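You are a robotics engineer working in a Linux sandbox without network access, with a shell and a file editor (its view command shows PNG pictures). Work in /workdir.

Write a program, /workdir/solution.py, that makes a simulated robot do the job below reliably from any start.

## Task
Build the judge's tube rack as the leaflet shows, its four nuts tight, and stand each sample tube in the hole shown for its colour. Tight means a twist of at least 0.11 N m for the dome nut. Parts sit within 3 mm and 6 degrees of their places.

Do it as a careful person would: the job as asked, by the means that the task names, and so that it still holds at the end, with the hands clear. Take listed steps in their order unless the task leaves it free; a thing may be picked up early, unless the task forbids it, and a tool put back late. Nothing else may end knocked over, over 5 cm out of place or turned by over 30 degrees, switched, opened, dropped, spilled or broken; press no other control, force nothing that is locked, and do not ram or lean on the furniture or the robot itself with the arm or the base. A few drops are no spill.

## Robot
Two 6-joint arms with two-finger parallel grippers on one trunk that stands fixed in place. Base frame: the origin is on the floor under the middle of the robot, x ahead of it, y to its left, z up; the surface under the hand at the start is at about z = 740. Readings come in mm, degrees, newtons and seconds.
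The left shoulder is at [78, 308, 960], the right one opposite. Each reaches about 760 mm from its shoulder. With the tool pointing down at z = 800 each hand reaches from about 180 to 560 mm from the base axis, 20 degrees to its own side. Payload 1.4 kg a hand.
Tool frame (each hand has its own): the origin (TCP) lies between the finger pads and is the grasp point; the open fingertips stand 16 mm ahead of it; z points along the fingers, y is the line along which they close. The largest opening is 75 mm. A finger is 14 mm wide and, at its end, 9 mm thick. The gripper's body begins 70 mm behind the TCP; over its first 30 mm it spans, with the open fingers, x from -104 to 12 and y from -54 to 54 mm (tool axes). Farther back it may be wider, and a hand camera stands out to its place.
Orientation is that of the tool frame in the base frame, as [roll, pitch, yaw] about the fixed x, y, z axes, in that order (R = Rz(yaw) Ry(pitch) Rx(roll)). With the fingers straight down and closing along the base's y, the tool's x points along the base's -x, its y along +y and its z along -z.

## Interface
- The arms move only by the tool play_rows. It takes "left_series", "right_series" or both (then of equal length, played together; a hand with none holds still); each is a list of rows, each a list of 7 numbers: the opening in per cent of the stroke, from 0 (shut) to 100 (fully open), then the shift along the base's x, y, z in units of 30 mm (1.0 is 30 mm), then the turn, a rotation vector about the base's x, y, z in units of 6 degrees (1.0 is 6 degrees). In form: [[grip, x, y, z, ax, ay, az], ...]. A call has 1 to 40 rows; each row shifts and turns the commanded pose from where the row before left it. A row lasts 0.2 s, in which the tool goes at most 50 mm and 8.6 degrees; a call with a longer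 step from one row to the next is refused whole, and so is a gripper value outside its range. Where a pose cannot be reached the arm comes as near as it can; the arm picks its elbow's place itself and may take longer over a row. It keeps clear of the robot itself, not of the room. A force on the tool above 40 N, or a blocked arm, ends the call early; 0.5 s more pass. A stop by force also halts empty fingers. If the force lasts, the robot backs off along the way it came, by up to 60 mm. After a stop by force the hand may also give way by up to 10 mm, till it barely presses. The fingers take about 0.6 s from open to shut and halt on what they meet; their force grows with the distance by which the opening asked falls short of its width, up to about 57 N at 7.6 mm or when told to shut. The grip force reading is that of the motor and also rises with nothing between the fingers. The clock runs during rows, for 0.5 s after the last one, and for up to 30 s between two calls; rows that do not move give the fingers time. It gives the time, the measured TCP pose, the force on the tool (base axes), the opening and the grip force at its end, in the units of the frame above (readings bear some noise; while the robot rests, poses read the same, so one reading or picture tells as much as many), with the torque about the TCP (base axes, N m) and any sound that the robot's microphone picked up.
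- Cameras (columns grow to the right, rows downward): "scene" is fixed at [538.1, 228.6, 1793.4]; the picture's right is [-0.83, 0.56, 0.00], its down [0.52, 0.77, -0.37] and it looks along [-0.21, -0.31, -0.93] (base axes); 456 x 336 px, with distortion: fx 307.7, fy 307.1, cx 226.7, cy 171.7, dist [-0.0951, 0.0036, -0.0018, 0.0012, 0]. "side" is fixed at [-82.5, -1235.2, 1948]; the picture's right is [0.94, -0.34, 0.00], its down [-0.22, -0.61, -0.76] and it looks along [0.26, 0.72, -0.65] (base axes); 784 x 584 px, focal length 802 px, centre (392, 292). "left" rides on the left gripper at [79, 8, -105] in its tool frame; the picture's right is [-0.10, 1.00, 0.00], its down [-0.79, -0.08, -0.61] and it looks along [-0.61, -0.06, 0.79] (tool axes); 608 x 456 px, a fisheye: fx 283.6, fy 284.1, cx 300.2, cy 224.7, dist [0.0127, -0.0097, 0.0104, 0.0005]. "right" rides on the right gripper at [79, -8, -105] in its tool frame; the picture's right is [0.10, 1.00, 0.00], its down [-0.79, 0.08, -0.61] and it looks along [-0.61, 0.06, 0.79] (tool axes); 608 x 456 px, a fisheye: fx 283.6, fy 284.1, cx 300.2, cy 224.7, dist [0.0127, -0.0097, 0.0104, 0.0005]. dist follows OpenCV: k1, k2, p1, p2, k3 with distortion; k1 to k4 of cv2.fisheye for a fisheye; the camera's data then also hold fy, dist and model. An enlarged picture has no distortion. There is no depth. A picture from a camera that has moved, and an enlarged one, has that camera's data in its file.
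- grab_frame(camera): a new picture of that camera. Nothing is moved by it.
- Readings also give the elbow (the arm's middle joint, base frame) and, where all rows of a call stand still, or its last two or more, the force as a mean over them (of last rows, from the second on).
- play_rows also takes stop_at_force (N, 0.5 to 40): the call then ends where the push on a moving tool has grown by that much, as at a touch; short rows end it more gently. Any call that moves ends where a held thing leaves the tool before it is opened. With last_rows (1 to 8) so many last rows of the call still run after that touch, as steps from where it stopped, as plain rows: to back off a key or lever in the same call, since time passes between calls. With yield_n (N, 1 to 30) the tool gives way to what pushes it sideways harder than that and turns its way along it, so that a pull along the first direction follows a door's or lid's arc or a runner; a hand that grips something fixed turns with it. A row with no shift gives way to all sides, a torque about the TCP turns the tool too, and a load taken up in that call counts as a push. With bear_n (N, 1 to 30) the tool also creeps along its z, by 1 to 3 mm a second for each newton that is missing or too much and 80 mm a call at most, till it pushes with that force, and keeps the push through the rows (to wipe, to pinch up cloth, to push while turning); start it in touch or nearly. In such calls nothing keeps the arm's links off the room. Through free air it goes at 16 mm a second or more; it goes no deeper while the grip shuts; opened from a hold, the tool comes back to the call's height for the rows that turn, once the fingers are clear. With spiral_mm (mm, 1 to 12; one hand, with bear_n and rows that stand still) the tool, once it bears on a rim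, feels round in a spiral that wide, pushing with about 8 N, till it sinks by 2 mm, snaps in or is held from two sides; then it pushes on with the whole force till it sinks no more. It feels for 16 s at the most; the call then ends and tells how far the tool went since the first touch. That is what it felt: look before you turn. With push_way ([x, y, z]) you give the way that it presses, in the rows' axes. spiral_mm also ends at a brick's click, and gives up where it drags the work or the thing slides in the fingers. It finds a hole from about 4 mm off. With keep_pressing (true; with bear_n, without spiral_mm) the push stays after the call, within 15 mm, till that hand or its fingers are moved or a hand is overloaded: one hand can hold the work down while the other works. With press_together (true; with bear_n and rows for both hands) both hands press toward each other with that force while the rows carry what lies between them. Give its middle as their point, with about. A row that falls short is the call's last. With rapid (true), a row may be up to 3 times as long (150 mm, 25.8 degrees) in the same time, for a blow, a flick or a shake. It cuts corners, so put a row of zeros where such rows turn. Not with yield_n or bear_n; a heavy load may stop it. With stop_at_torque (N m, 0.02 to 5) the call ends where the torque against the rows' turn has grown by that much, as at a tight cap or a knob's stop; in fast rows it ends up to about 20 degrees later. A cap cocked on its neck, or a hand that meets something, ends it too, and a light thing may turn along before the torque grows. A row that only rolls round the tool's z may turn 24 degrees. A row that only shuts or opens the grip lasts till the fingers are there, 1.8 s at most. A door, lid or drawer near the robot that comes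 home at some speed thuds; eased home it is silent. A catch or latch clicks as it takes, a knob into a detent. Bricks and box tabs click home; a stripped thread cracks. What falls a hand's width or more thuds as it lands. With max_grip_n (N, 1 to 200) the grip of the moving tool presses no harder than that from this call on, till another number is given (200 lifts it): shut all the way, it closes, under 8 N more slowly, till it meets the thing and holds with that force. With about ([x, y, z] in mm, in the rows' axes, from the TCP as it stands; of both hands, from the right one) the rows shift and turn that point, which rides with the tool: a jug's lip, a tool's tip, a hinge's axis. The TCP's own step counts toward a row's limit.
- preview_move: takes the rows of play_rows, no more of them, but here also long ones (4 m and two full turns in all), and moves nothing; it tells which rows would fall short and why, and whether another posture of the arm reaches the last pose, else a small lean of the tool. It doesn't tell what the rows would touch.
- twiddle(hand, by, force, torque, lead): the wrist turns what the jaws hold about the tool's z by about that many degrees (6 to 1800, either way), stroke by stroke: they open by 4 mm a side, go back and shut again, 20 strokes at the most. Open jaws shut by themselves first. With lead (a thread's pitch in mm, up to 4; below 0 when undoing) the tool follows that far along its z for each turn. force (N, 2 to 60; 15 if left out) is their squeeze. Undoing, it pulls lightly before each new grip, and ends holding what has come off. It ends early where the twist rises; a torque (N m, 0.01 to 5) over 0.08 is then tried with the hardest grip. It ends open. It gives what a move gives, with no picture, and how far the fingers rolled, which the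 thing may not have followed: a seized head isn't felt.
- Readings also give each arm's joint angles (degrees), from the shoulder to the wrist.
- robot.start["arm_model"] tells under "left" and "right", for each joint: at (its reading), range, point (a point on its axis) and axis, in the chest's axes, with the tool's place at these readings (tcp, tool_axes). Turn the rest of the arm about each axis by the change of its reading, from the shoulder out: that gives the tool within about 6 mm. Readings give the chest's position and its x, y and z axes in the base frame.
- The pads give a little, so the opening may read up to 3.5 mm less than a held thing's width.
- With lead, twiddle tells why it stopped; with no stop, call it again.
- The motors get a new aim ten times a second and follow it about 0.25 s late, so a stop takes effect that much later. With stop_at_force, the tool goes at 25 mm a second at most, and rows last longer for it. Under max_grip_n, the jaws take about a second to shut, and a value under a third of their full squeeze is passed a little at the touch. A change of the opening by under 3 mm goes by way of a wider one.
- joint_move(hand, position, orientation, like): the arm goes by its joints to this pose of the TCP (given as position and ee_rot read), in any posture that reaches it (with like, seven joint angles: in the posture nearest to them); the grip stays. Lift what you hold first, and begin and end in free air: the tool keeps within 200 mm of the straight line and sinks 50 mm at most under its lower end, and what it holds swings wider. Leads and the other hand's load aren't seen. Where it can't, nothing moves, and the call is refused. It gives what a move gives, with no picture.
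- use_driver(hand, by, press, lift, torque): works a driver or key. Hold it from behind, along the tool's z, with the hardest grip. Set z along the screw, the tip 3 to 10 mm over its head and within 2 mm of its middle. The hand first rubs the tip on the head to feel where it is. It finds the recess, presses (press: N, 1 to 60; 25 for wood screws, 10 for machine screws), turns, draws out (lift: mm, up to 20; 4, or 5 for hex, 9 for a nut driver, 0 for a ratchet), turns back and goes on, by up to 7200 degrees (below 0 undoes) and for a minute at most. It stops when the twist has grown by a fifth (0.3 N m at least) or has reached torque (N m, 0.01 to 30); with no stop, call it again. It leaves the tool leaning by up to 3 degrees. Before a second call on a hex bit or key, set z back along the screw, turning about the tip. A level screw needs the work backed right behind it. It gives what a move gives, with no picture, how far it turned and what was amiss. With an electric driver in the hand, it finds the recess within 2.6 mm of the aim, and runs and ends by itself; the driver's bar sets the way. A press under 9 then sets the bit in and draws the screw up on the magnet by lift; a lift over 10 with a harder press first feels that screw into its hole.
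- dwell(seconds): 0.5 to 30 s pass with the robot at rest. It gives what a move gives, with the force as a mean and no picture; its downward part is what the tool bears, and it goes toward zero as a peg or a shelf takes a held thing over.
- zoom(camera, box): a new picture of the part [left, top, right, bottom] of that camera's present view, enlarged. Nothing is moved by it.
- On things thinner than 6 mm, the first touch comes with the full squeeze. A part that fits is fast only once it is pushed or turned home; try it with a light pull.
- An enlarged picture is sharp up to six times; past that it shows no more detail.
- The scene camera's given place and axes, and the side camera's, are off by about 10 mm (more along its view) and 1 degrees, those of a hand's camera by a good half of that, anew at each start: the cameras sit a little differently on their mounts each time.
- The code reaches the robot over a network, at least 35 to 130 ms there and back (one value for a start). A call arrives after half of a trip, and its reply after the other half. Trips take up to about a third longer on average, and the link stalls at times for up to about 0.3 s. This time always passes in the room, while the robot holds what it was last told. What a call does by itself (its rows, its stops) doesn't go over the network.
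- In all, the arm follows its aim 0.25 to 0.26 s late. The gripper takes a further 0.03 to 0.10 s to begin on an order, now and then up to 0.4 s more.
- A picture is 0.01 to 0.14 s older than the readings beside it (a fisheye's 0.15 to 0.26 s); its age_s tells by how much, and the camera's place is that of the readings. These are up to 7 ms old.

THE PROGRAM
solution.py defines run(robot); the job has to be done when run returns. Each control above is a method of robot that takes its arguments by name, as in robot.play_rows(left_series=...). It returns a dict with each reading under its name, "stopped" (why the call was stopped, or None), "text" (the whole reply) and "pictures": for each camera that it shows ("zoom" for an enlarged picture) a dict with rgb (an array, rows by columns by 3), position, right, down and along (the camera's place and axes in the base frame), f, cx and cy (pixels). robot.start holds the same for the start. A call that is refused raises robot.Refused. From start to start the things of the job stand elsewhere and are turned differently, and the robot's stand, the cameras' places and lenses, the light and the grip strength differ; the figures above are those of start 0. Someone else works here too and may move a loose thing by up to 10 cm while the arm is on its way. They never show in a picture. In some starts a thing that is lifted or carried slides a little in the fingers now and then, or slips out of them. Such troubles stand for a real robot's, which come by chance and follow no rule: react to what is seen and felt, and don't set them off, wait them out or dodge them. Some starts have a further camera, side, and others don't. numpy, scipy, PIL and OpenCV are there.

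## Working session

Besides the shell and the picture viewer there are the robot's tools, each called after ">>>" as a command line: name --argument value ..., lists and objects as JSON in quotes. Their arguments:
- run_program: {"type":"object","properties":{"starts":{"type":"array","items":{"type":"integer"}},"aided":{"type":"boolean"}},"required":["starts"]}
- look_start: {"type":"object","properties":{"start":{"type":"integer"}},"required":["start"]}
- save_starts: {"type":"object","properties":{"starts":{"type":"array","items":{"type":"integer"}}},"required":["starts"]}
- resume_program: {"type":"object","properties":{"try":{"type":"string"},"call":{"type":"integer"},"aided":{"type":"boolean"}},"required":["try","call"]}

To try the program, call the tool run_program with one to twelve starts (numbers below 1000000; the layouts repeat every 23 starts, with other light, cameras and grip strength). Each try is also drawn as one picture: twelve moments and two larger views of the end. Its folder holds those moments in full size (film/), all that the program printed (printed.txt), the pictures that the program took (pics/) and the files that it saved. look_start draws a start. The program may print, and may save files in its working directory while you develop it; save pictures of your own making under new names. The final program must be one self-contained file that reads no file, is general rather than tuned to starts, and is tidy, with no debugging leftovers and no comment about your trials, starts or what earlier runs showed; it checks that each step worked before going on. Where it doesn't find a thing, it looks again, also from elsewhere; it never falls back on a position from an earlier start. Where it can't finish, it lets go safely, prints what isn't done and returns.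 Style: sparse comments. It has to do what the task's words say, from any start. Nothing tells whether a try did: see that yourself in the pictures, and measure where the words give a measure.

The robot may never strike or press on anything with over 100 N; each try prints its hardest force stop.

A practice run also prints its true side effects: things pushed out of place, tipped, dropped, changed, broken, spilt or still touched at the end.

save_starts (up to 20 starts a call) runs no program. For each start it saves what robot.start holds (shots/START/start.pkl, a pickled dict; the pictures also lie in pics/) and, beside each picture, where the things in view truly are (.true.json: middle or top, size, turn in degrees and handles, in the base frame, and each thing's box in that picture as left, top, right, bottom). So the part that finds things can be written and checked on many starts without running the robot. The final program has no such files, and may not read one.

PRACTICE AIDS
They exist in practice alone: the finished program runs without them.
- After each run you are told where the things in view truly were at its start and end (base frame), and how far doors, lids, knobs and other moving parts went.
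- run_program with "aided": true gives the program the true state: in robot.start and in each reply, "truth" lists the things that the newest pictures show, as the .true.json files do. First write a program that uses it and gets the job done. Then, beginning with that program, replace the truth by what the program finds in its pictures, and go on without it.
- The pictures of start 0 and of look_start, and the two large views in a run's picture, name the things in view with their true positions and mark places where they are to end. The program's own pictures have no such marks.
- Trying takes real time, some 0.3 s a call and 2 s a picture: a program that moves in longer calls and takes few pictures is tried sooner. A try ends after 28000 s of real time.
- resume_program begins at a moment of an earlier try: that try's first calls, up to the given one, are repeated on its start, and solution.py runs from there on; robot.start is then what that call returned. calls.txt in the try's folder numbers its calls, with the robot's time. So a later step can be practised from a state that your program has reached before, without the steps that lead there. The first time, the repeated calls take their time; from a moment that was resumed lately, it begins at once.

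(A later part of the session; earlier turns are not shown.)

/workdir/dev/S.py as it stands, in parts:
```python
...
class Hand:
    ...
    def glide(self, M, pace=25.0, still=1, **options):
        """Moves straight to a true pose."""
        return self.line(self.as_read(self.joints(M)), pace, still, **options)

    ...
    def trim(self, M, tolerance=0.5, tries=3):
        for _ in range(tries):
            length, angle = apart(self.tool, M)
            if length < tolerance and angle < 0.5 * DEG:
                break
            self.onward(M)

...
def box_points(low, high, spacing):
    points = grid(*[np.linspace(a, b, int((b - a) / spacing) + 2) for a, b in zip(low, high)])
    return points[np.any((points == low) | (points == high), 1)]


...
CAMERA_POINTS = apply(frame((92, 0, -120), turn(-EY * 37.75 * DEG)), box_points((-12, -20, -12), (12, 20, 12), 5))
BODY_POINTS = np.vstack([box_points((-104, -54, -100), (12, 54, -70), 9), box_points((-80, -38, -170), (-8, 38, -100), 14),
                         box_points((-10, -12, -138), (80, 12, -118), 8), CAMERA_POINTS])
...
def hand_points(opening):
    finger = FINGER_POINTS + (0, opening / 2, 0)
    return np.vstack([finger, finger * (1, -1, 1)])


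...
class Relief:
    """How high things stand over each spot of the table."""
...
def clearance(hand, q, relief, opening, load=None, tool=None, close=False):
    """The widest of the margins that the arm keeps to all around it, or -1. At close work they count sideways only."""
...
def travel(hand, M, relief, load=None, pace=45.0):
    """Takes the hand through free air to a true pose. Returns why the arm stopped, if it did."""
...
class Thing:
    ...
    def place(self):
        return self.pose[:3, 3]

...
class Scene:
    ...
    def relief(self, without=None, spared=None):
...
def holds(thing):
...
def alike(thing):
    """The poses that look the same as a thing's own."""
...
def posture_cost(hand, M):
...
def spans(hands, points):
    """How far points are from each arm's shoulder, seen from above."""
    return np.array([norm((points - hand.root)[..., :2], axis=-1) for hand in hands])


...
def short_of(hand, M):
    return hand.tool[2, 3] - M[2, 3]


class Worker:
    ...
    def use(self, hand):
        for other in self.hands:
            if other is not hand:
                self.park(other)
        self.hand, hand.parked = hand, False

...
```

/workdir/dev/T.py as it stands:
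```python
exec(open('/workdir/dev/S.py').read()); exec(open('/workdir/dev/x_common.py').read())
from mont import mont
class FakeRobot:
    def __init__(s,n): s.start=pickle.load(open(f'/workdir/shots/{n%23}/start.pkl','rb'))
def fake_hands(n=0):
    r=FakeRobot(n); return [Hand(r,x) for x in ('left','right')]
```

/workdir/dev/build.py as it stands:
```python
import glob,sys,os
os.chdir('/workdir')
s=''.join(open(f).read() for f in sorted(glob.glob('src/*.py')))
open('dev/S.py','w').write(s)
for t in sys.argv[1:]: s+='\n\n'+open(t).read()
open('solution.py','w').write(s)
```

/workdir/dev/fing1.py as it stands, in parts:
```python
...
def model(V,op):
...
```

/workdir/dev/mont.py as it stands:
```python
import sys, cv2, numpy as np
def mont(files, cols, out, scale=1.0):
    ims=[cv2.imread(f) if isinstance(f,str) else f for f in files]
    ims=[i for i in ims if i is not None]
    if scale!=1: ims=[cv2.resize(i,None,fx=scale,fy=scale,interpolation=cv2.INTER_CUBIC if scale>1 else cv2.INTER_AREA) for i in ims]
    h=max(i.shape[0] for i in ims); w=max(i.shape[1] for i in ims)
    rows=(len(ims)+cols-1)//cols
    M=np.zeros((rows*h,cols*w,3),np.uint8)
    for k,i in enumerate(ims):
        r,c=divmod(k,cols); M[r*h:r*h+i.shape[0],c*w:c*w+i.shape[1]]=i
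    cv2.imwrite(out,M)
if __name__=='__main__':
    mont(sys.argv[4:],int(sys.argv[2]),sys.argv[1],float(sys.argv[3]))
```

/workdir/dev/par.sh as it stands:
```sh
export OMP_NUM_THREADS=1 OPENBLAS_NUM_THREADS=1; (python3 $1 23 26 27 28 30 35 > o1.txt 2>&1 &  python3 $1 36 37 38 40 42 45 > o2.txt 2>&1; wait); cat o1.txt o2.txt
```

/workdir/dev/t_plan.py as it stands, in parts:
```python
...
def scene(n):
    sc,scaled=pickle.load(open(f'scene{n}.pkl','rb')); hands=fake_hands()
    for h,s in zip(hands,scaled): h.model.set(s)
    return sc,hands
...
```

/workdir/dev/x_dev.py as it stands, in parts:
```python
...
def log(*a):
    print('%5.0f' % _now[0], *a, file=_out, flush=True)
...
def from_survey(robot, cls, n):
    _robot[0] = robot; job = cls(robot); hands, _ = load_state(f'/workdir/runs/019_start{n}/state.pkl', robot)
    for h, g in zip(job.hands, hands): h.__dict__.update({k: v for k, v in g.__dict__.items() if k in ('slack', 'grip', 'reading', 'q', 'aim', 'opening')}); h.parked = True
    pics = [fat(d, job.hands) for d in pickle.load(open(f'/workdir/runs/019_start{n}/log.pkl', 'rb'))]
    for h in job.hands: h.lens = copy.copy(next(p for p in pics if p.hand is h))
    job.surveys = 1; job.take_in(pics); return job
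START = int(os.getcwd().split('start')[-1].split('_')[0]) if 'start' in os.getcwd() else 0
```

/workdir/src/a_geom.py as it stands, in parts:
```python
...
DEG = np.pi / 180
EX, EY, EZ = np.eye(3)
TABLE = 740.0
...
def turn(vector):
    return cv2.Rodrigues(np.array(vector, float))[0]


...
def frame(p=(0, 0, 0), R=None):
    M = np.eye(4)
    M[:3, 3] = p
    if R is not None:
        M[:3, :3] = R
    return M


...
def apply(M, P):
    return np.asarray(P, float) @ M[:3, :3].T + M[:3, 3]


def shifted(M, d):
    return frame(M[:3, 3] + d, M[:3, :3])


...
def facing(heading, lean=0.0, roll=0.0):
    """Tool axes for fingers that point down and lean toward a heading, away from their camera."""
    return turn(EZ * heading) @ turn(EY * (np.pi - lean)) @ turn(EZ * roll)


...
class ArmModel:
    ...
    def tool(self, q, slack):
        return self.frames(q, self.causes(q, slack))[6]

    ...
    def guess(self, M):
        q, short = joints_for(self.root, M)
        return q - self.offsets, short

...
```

```bash
cd /workdir/dev; bash par.sh t_plan.py
```

```text
23 (321,-92) c0.8 t1 short: l0/0 l25/1 l12/0 - plate: r0/1 long: l12/0 r0/0 r0/0 l36/1 plate: r15/1 nut: l12/0[r180] l25/0[r130] l-15/0[r180] l12/1[r100] tube: r0/0 r0/1 r0/0 r12/1 r12/0 r0/1 t18
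26 (406,-146) c3.1 -> (370,-115,150) r c1.0 t3 short: r0/0 r25/1 r12/0 l-15/1 plate: r30/1 long: r25/0 l36/1 l46/1 l46/2 plate: r35/4 nut: r12/0[r180] l36/1[r90] l36/1[r180] l36/1[l170] tube: r0/0 r12/1 r0/0 r12/1 r0/0 r12/1 t14
27 (446,-156) c3.7 t2 short: r12/1 l25/1 r46/1 X(772,107) plate: r35/4 long: r25/0 l25/0 r36/1 l36/1 plate: r52/4 nut: r12/0[r180] r0/0[r180] r36/1[r60] l36/2[r70] tube: r25/0 r36/1 r25/1 r36/1 r36/1 r25/1 t20
28 (397,-127) c2.2 t1 short: r0/0 r25/1 l0/0 l12/1 plate: r15/1 long: r0/0 r25/0 l25/0 l55/2 plate: X(653,-228) nut: r0/0[r180] l36/1[r120] l46/1[r180] - tube: r12/0 r12/1 r12/0 r0/1 r12/0 r12/1 t20
30 (637,-165) c194.6 -> (346,-325,-60) r c5.2 t7 short: r0/0 r55/7 l36/2 l46/1 plate: r0/1 long: r25/0 r46/1 l36/1 l46/2 plate: r45/2 nut: r36/1[r180] r36/1[r100] l46/1[r100] l46/2[r80] tube: r0/0 r12/1 r0/0 r0/1 r0/0 r12/1 t20
35 (499,-109) c30.6 -> (454,-175,-75) r c2.5 t5 short: r0/0 l46/1 X(736,156) X(752,101) plate: r45/4 long: r12/0 r25/0 r46/1 r55/2 plate: r52/5 nut: r46/2[r180] l36/1[r180] l36/1[r60] X(736,-13) tube: r12/0 r12/1 r0/1 r0/0 r12/1 r12/1 t61
36 (405,-118) c2.9 -> (382,-115,60) l c0.8 t3 short: r12/1 l25/1 r-15/1 - plate: r45/2 long: l25/0 l25/0 l25/0 X(752,39) plate: l52/4 nut: r25/0[r180] l12/0[r120] l25/0[r180] l25/1[r110] tube: r12/0 r0/1 r0/0 r12/1 r0/0 r12/1 t23
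37 (587,-326) c130.5 -> (322,-130,-90) r c1.7 t5 short: l0/0 l25/1 l46/1 - plate: r0/1 long: r0/0 l25/1 l0/0 l46/1 plate: r15/1 nut: l12/0[r180] r0/0[r170] l0/0[l100] l36/1[r70] tube: r0/0 r12/1 r0/0 r0/1 r0/1 r12/1 t21
38 (468,-436) c22.9 -> (394,-25,90) r c1.0 t5 short: r12/1 l0/0 l46/1 r46/2 plate: l45/2 long: r25/0 l0/0 l0/0 l0/0 plate: r35/4 nut: l25/0[r180] l36/1[l180] l46/2[r80] r46/3[r100] tube: r25/0 r25/1 r12/0 r12/0 r25/1 r12/1 t18
40 (361,-61) c1.3 t2 short: l0/0 l25/1 l-15/1 l46/2 plate: r15/1 long: l0/0 l25/0 l46/1 - plate: r45/1 nut: l12/0[r180] r0/0[r180] l12/0[r110] l12/0[r100] tube: r0/0 r12/1 r0/0 r12/1 r12/1 r12/1 t17
42 (347,-123) c0.0 t2 short: r-15/1 l25/1 l36/1 l0/1 plate: l30/2 long: r25/0 l12/0 l25/1 l25/1 plate: r45/4> l15/1 nut: r0/0[r180] l12/0[r180] l25/1[r70] l0/0[l110] tube: r12/0 r12/1 r0/1 r25/1 r12/1 r12/1 t17
45 (615,-153) c215.2 -> (334,20,-90) r c1.0 t6 short: r0/1 l-15/1 l46/1 l46/1 plate: r30/1 long: l0/0 l0/0 r0/0 l-15/0 plate: r35/4> r0/0 nut: l0/0[l180] l0/0[r180] l36/1[r100] l12/1[l100] tube: r12/0 r12/1 r12/0 r0/1 r12/1 r12/1 t23
```

```bash
cd /workdir/dev; python3 - <<'E'
from t_plan import *
import collections
for n,xy in ((27,(772,107)),(35,(736,156)),(35,(752,101)),(35,(736,-13)),(36,(752,39)),(28,(653,-228))):
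    sc,hands=scene(n); t=min(sc.loose,key=lambda t:norm(t.place[:2]-xy)); print(n,t.kind,t.place.round(),spans(hands,t.place).round(), 'leaflet',sc.leaflet[:2,3].round())
    full=sc.relief(t); empty=Relief()
    for hand in hands:
        for hold in holds(t):
            c=collections.Counter(); best=999
            for pose in alike(t):
                M=pose@hold.tool; cost,q=posture_cost(hand,M); best=min(best,hand.model.guess(M)[1])
                if cost==np.inf: continue
                c['reach']+=1
                c['up']+=posture_cost(hand,shifted(M,EZ*75))[0]<50
                c['empty']+=clearance(hand,q,empty,hold.width+10,tool=M,close=True)>=0
                c['full']+=clearance(hand,q,full,hold.width+10,tool=M,close=True)>=0
            if c or best<15: print('  ',hand.name,'lean %.0f'%np.degrees(np.arccos(-hold.tool[2,2])),'short %.0f'%best,dict(c))
E
python3 mont.py v.png 2 0.8 leaf27.png leaf35.png leaf36.png leaf28.png
```

```text
27 short [772. 107. 740.] [737. 820.] leaflet [ 791. -148.]
35 short [736. 156. 740.] [691. 815.] leaflet [845. -54.]
   left lean 46 short 5 {}
   left lean 55 short -25 {'reach': 6, 'up': np.int64(6), 'empty': 0, 'full': 0}
   left lean 55 short -28 {'reach': 6, 'up': np.int64(6), 'empty': 0, 'full': 0}
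   left lean 28 short -2 {}
35 short [752. 101. 740.] [720. 800.] leaflet [845. -54.]
   left lean 55 short 5 {}
   left lean 55 short 2 {}
35 nut [736. -13. 740.] [745. 735.] leaflet [845. -54.]
36 long [752.  39. 740.] [739. 770.] leaflet [803. -64.]
   left lean 62 short 3 {}
   left lean 62 short 0 {}
28 plate [ 653. -228.  758.] [794. 597.] leaflet [ 762. -168.]
   right lean 45 short 3 {}
   right lean 45 short -1 {'reach': 1, 'up': 0, 'empty': 1, 'full': 1}
   right lean 35 short -39 {'reach': 1, 'up': np.int64(1), 'empty': 1, 'full': 1}
   right lean 45 short -74 {'reach': 1, 'up': np.int64(1), 'empty': 1, 'full': 1}
   right lean 52 short -96 {'reach': 1, 'up': np.int64(1), 'empty': 1, 'full': 1}
   right lean 20 short 3 {}
   right lean 35 short -56 {'reach': 1, 'up': np.int64(1), 'empty': 1, 'full': 1}
   right lean 45 short -92 {'reach': 1, 'up': np.int64(1), 'empty': 1, 'full': 1}
   right lean 52 short -115 {'reach': 1, 'up': np.int64(1), 'empty': 1, 'full': 1}
```

View /workdir/dev/v.png

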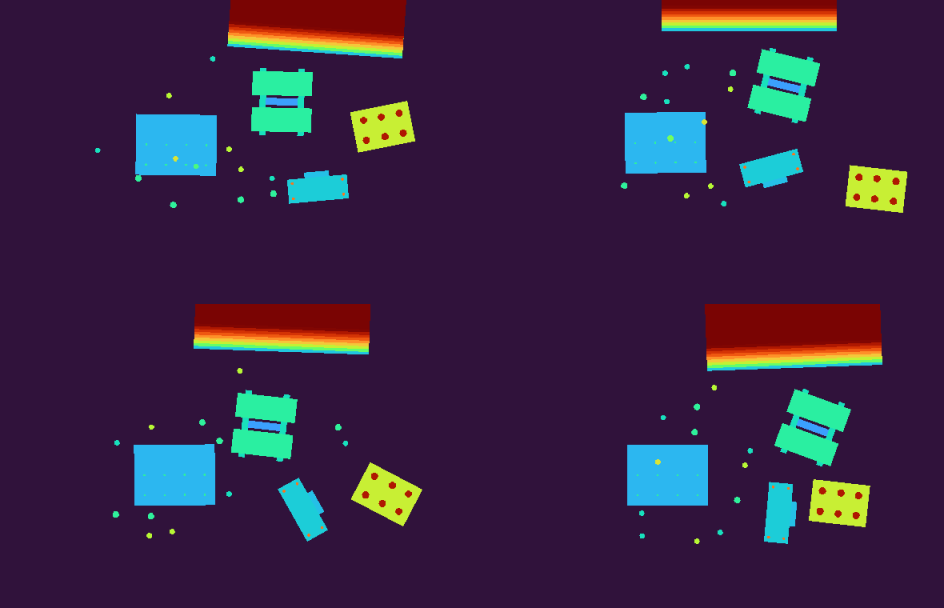

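```bash
cd /workdir; cat > dev/x_n.py <<'E'
def run(robot):
    job = from_survey(robot, Worker, START); sc = job.scene; h = job.hands[0]; job.use(h); h.grip = 20
    real = np.array([(106, y, -130) for y in (-3, 19)] + [(92, y, -112) for y in (-3, 19)])
    for lean, roll in ((0, 0), (45, 0), (45, 40), (64, 0), (72, 35), (72, -35), (62, 40), (72, 60)):
        R = facing(12 * DEG, lean * DEG, roll * DEG)
        fz = (hand_points(20) @ R.T)[:, 2].min(); cz = (real @ R.T)[:, 2].min(); bz = (BODY_POINTS[:-len(CAMERA_POINTS)] @ R.T)[:, 2].min()
        x = 520 if lean == 0 else 680
        at = lambda z: frame((x, 480, TABLE + z - min(fz, cz)), R)
        travel(h, at(45), sc.relief()); h.glide(at(10)); h.trim(at(10), 1); zs = []
        for z in range(7, -16, -3):
            h.glide(at(z), still=2); zs.append('%d:%.1f(%.0f)' % (z, short_of(h, at(0)), h.force[2]))
            if short_of(h, at(z)) > 7: break
        log('TOUCH', lean, roll, 'finger %.1f camera %.1f body %.1f' % (fz, cz, bz), ' '.join(zs))
        h.glide(at(60))
E
python3 dev/build.py dev/x_common.py dev/x_dev.py dev/x_n.py
```

```text
(no output)
```

>>> resume_program --try "019_start27" --call 60

```text
start 27: the program crashed; ended at 92 s after 0 calls; force stops 0; side effects: none; picture: runs/026_start27/film.png
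truly, at the start (base frame, mm): rack base middle [450.0, -150.0, 779.0], turned 96.0 degrees; short spacer middle [496.0, 154.0, 755.0], turned -148.0 degrees; long spacer middle [516.0, 206.0, 767.0], turned -13.0 degrees; short spacer middle [765.0, 114.0, 747.0], turned -44.0 degrees; long spacer middle [540.0, 71.0, 759.0], turned 20.0 degrees; short spacer middle [468.0, -36.0, 747.0], turned 109.0 degrees; long spacer middle [673.0, 224.0, 759.0], turned -50.0 degrees; short spacer middle [534.0, 401.0, 747.0], turned -4.0 degrees; long spacer middle [490.0, 41.0, 759.0], turned -80.0 degrees; holed acrylic plate middle [614.0, -58.0, 756.0], turned -91.0 degrees; holed acrylic plate middle [704.0, -59.0, 756.0], turned -91.0 degrees; blue-capped sample tube middle [623.0, -305.0, 802.0], turned -78.0 degrees; blue-capped sample tube middle [583.0, -360.0, 802.0], turned -78.0 degrees; green-capped sample tube middle [565.0, -271.0, 802.0], turned -78.0 degrees; green-capped sample tube middle [632.0, -349.0, 802.0], turned -78.0 degrees; yellow-capped sample tube middle [614.0, -261.0, 802.0], turned -78.0 degrees
truly, at the end (base frame, mm): rack base middle [450.0, -150.0, 779.0], turned 96.0 degrees; short spacer middle [496.0, 154.0, 755.0], turned -148.0 degrees; long spacer middle [516.0, 206.0, 767.0], turned -13.0 degrees; short spacer middle [765.0, 114.0, 747.0], turned -44.0 degrees; long spacer middle [540.0, 71.0, 759.0], turned 20.0 degrees; short spacer middle [468.0, -36.0, 747.0], turned 109.0 degrees; long spacer middle [673.0, 224.0, 759.0], turned -50.0 degrees; short spacer middle [534.0, 401.0, 747.0], turned -4.0 degrees; long spacer middle [490.0, 41.0, 759.0], turned -80.0 degrees; holed acrylic plate middle [614.0, -58.0, 756.0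], turned -91.0 degrees; holed acrylic plate middle [704.0, -59.0, 756.0], turned -91.0 degrees; blue-capped sample tube middle [623.0, -305.0, 802.0], turned -78.0 degrees; blue-capped sample tube middle [583.0, -360.0, 802.0], turned -78.0 degrees; green-capped sample tube middle [565.0, -271.0, 802.0], turned -78.0 degrees; green-capped sample tube middle [632.0, -349.0, 802.0], turned -78.0 degrees; yellow-capped sample tube middle [614.0, -261.0, 802.0], turned -78.0 degrees
Traceback (most recent call last):
  File "solution.py", line 2280, in run
    travel(h, at(45), sc.relief()); h.glide(at(10)); h.trim(at(10), 1); zs = []
    ~~~~~~^^^^^^^^^^^^^^^^^^^^^^^^
  File "solution.py", line 829, in travel
    for path in itertools.islice(ways(hand, hand.joints(M), relief, max(hand.grip, hand.opening), load), 6):
                                            ~~~~~~~~~~~^^^
  File "solution.py", line 598, in joints
    raise Trouble("a pose is out of reach")
<run_path>.Trouble: a pose is out of reach
```

```bash
cd /workdir; sed -i 's/x = 520 if lean == 0 else 680/x = 420 if lean == 0 else 650/' dev/x_n.py; python3 dev/build.py dev/x_common.py dev/x_dev.py dev/x_n.py
```

```text
(no output)
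```

>>> resume_program --try "019_start27" --call 60

```text
start 27: the program ran to its end; ended at 249 s after 101 calls; force stops 0; side effects: none; picture: runs/027_start27/film.png
truly, at the start (base frame, mm): rack base middle [450.0, -150.0, 779.0], turned 96.0 degrees; short spacer middle [496.0, 154.0, 755.0], turned -148.0 degrees; long spacer middle [516.0, 206.0, 767.0], turned -13.0 degrees; short spacer middle [765.0, 114.0, 747.0], turned -44.0 degrees; long spacer middle [540.0, 71.0, 759.0], turned 20.0 degrees; short spacer middle [468.0, -36.0, 747.0], turned 109.0 degrees; long spacer middle [673.0, 224.0, 759.0], turned -50.0 degrees; short spacer middle [534.0, 401.0, 747.0], turned -4.0 degrees; long spacer middle [490.0, 41.0, 759.0], turned -80.0 degrees; holed acrylic plate middle [614.0, -58.0, 756.0], turned -91.0 degrees; holed acrylic plate middle [704.0, -59.0, 756.0], turned -91.0 degrees; blue-capped sample tube middle [623.0, -305.0, 802.0], turned -78.0 degrees; blue-capped sample tube middle [583.0, -360.0, 802.0], turned -78.0 degrees; green-capped sample tube middle [565.0, -271.0, 802.0], turned -78.0 degrees; green-capped sample tube middle [632.0, -349.0, 802.0], turned -78.0 degrees; yellow-capped sample tube middle [614.0, -261.0, 802.0], turned -78.0 degrees
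truly, at the end (base frame, mm): rack base middle [450.0, -150.0, 779.0], turned 96.0 degrees; short spacer middle [496.0, 154.0, 755.0], turned -148.0 degrees; long spacer middle [516.0, 206.0, 767.0], turned -13.0 degrees; short spacer middle [765.0, 114.0, 747.0], turned -44.0 degrees; long spacer middle [540.0, 71.0, 759.0], turned 20.0 degrees; short spacer middle [468.0, -36.0, 747.0], turned 109.0 degrees; long spacer middle [673.0, 224.0, 759.0], turned -50.0 degrees; short spacer middle [534.0, 401.0, 747.0], turned -4.0 degrees; long spacer middle [490.0, 41.0, 759.0], turned -80.0 degrees; holed acrylic plate middle [614.0, -58.0, 756.0], turned -91.0 degrees; holed acrylic plate middle [704.0, -59.0, 756.0], turned -91.0 degrees; blue-capped sample tube middle [623.0, -305.0, 802.0], turned -78.0 degrees; blue-capped sample tube middle [583.0, -360.0, 802.0], turned -78.0 degrees; green-capped sample tube middle [565.0, -271.0, 802.0], turned -78.0 degrees; green-capped sample tube middle [632.0, -349.0, 802.0], turned -78.0 degrees; yellow-capped sample tube middle [614.0, -261.0, 802.0], turned -78.0 degrees
```

```bash
cd /workdir; grep TOUCH runs/027_start27/log.txt
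```

```text
  130 TOUCH 0 0 finger -16.0 camera 112.0 body 70.0 7:7.2(1) 4:4.3(1) 1:1.4(1) -2:-0.2(4) -5:-0.7(9) -8:-1.4(14) -11:-1.8(17)
  146 TOUCH 45 0 finger -16.3 camera 14.1 body 26.9 7:6.0(1) 4:2.2(0) 1:0.9(1) -2:-0.2(6) -5:-0.7(9) -8:-1.5(14) -11:-2.8(18)
  164 TOUCH 45 40 finger -22.4 camera 28.0 body 18.5 7:7.3(1) 4:6.3(2) 1:2.0(2) -2:0.6(7) -5:-0.3(11) -8:-1.4(16) -11:-2.2(20)
  181 TOUCH 64 0 finger -13.3 camera -38.3 body -20.2 7:6.3(2) 4:3.3(2) 1:-0.0(1) -2:-1.1(3) -5:-2.4(13) -8:-4.4(17) -11:-5.1(22) -14:-6.8(28)
  198 TOUCH 72 35 finger -19.1 camera -44.0 body -32.4 7:6.1(2) 4:2.0(2) 1:-0.9(1) -2:-3.5(2) -5:-3.9(4) -8:-4.5(8) -11:-5.0(11) -14:-5.3(13)
  215 TOUCH 72 -35 finger -19.1 camera -52.8 body -32.4 7:7.1(2) 4:3.0(1) 1:0.0(2) -2:-3.1(2) -5:-3.9(5) -8:-4.3(9) -11:-5.2(13) -14:-5.8(18)
  231 TOUCH 62 40 finger -21.3 camera -12.4 body -5.9 7:7.8(1) 4:4.6(2) 1:2.1(1) -2:0.3(3) -5:-0.5(6) -8:-0.9(8)
  247 TOUCH 72 60 finger -21.5 camera -12.7 body -28.6 7:7.3(2) 4:3.0(3) 1:1.0(3) -2:0.5(5) -5:0.1(5) -8:-0.2(5)
```

```bash
cd /workdir/dev; python3 - <<'E'
from T import *
h=fake_hands()[0]
cam=apply(frame((90.5,8,-127),turn(-EY*37.75*DEG)),box_points((-11,-9,-11),(11,9,11),5))
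body=box_points((-104,-54,-100),(12,54,-70),9)
for roll in (0,15,20,25,30,35,40,45):
  for lean in (55,58,61,64,67,70,73):
    R=facing(0,lean*DEG,roll*DEG); pad=13
    z=lambda P:((P-(0,0,pad))@R.T)[:,2].min()
    hf=.3-z(hand_points(21)); hc=1.5-z(cam); hb=1-z(body); H=max(hf,hc,hb)
    phi=np.arcsin(abs(R[2,1])); half=6/np.cos(phi)
    edges=[H+z(np.array([[6.7,s*7,16]])) for s in (1,-1)]
    d=0
    for a in range(-20,21,4):
        Rr=turn(EZ*a*DEG)@R
        for x in range(max(d,690),790):
            if h.model.guess(frame((60+x,300,740+H),Rr)@frame((0,0,-pad)))[1]>-.5: break
            d=x
    if max(edges)<19: print('roll',roll,'lean',lean,'H %.1f (f %.1f c %.1f b %.1f)'%(H,hf,hc,hb),'phi %.0f'%(phi/DEG),'edges %.1f %.1f'%(min(edges),max(edges)),'d',d)
E
```

```text
roll 0 lean 55 H 7.8 (f 7.8 c 6.8 b -36.8) phi 0 edges 0.5 0.5 d 717
roll 0 lean 58 H 16.1 (f 7.8 c 16.1 b -32.8) phi 0 edges 8.8 8.8 d 726
roll 0 lean 61 H 25.3 (f 7.9 c 25.3 b -28.7) phi 0 edges 18.0 18.0 d 734
roll 15 lean 55 H 11.1 (f 11.1 c 4.1 b -25.7) phi 12 edges 2.6 5.5 d 718
roll 15 lean 58 H 13.3 (f 11.2 c 13.3 b -21.3) phi 13 edges 4.7 7.7 d 727
roll 15 lean 61 H 22.4 (f 11.4 c 22.4 b -16.9) phi 13 edges 13.7 16.9 d 735
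roll 20 lean 55 H 12.0 (f 12.0 c 1.9 b -22.2) phi 16 edges 3.2 7.1 d 719
roll 20 lean 58 H 12.3 (f 12.3 c 11.0 b -17.8) phi 17 edges 3.3 7.4 d 727
roll 20 lean 61 H 20.0 (f 12.4 c 20.0 b -13.2) phi 17 edges 11.0 15.2 d 736
roll 25 lean 55 H 12.9 (f 12.9 c -0.9 b -19.0) phi 20 edges 3.8 8.7 d 720
roll 25 lean 58 H 13.2 (f 13.2 c 8.0 b -14.4) phi 21 edges 3.9 9.0 d 729
roll 25 lean 61 H 17.0 (f 13.4 c 17.0 b -9.8) phi 22 edges 7.7 12.8 d 737
roll 30 lean 55 H 13.7 (f 13.7 c -3.9 b -16.0) phi 24 edges 4.4 10.1 d 722
roll 30 lean 58 H 14.0 (f 14.0 c 4.5 b -11.3) phi 25 edges 4.5 10.5 d 730
roll 30 lean 61 H 14.3 (f 14.3 c 13.3 b -6.5) phi 26 edges 4.7 10.8 d 738
roll 30 lean 64 H 22.2 (f 14.5 c 22.2 b -1.8) phi 27 edges 12.5 18.8 d 745
roll 35 lean 55 H 14.5 (f 14.5 c -7.4 b -13.2) phi 28 edges 5.0 11.5 d 723
roll 35 lean 58 H 14.8 (f 14.8 c 0.3 b -8.4) phi 29 edges 5.1 11.9 d 731
roll 35 lean 61 H 15.0 (f 15.0 c 9.1 b -3.6) phi 30 edges 5.3 12.3 d 739
roll 35 lean 64 H 17.8 (f 15.3 c 17.8 b 1.3) phi 31 edges 7.9 15.1 d 746
roll 40 lean 55 H 15.1 (f 15.1 c -11.4 b -10.6) phi 32 edges 5.5 12.9 d 725
roll 40 lean 58 H 15.4 (f 15.4 c -3.9 b -5.8) phi 33 edges 5.7 13.3 d 733
roll 40 lean 61 H 15.7 (f 15.7 c 4.2 b -0.8) phi 34 edges 5.8 13.7 d 740
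roll 40 lean 64 H 16.0 (f 16.0 c 12.8 b 4.1) phi 35 edges 6.0 14.1 d 747
roll 45 lean 55 H 15.6 (f 15.6 c -15.8 b -8.4) phi 35 edges 6.0 14.1 d 727
roll 45 lean 58 H 16.0 (f 16.0 c -8.5 b -3.4) phi 37 edges 6.2 14.6 d 735
roll 45 lean 61 H 16.3 (f 16.3 c -1.1 b 1.6) phi 38 edges 6.4 15.0 d 742
roll 45 lean 64 H 16.6 (f 16.6 c 7.2 b 6.6) phi 39 edges 6.5 15.4 d 748
roll 45 lean 67 H 16.8 (f 16.8 c 15.6 b 11.5) phi 41 edges 6.7 15.8 d 754
```

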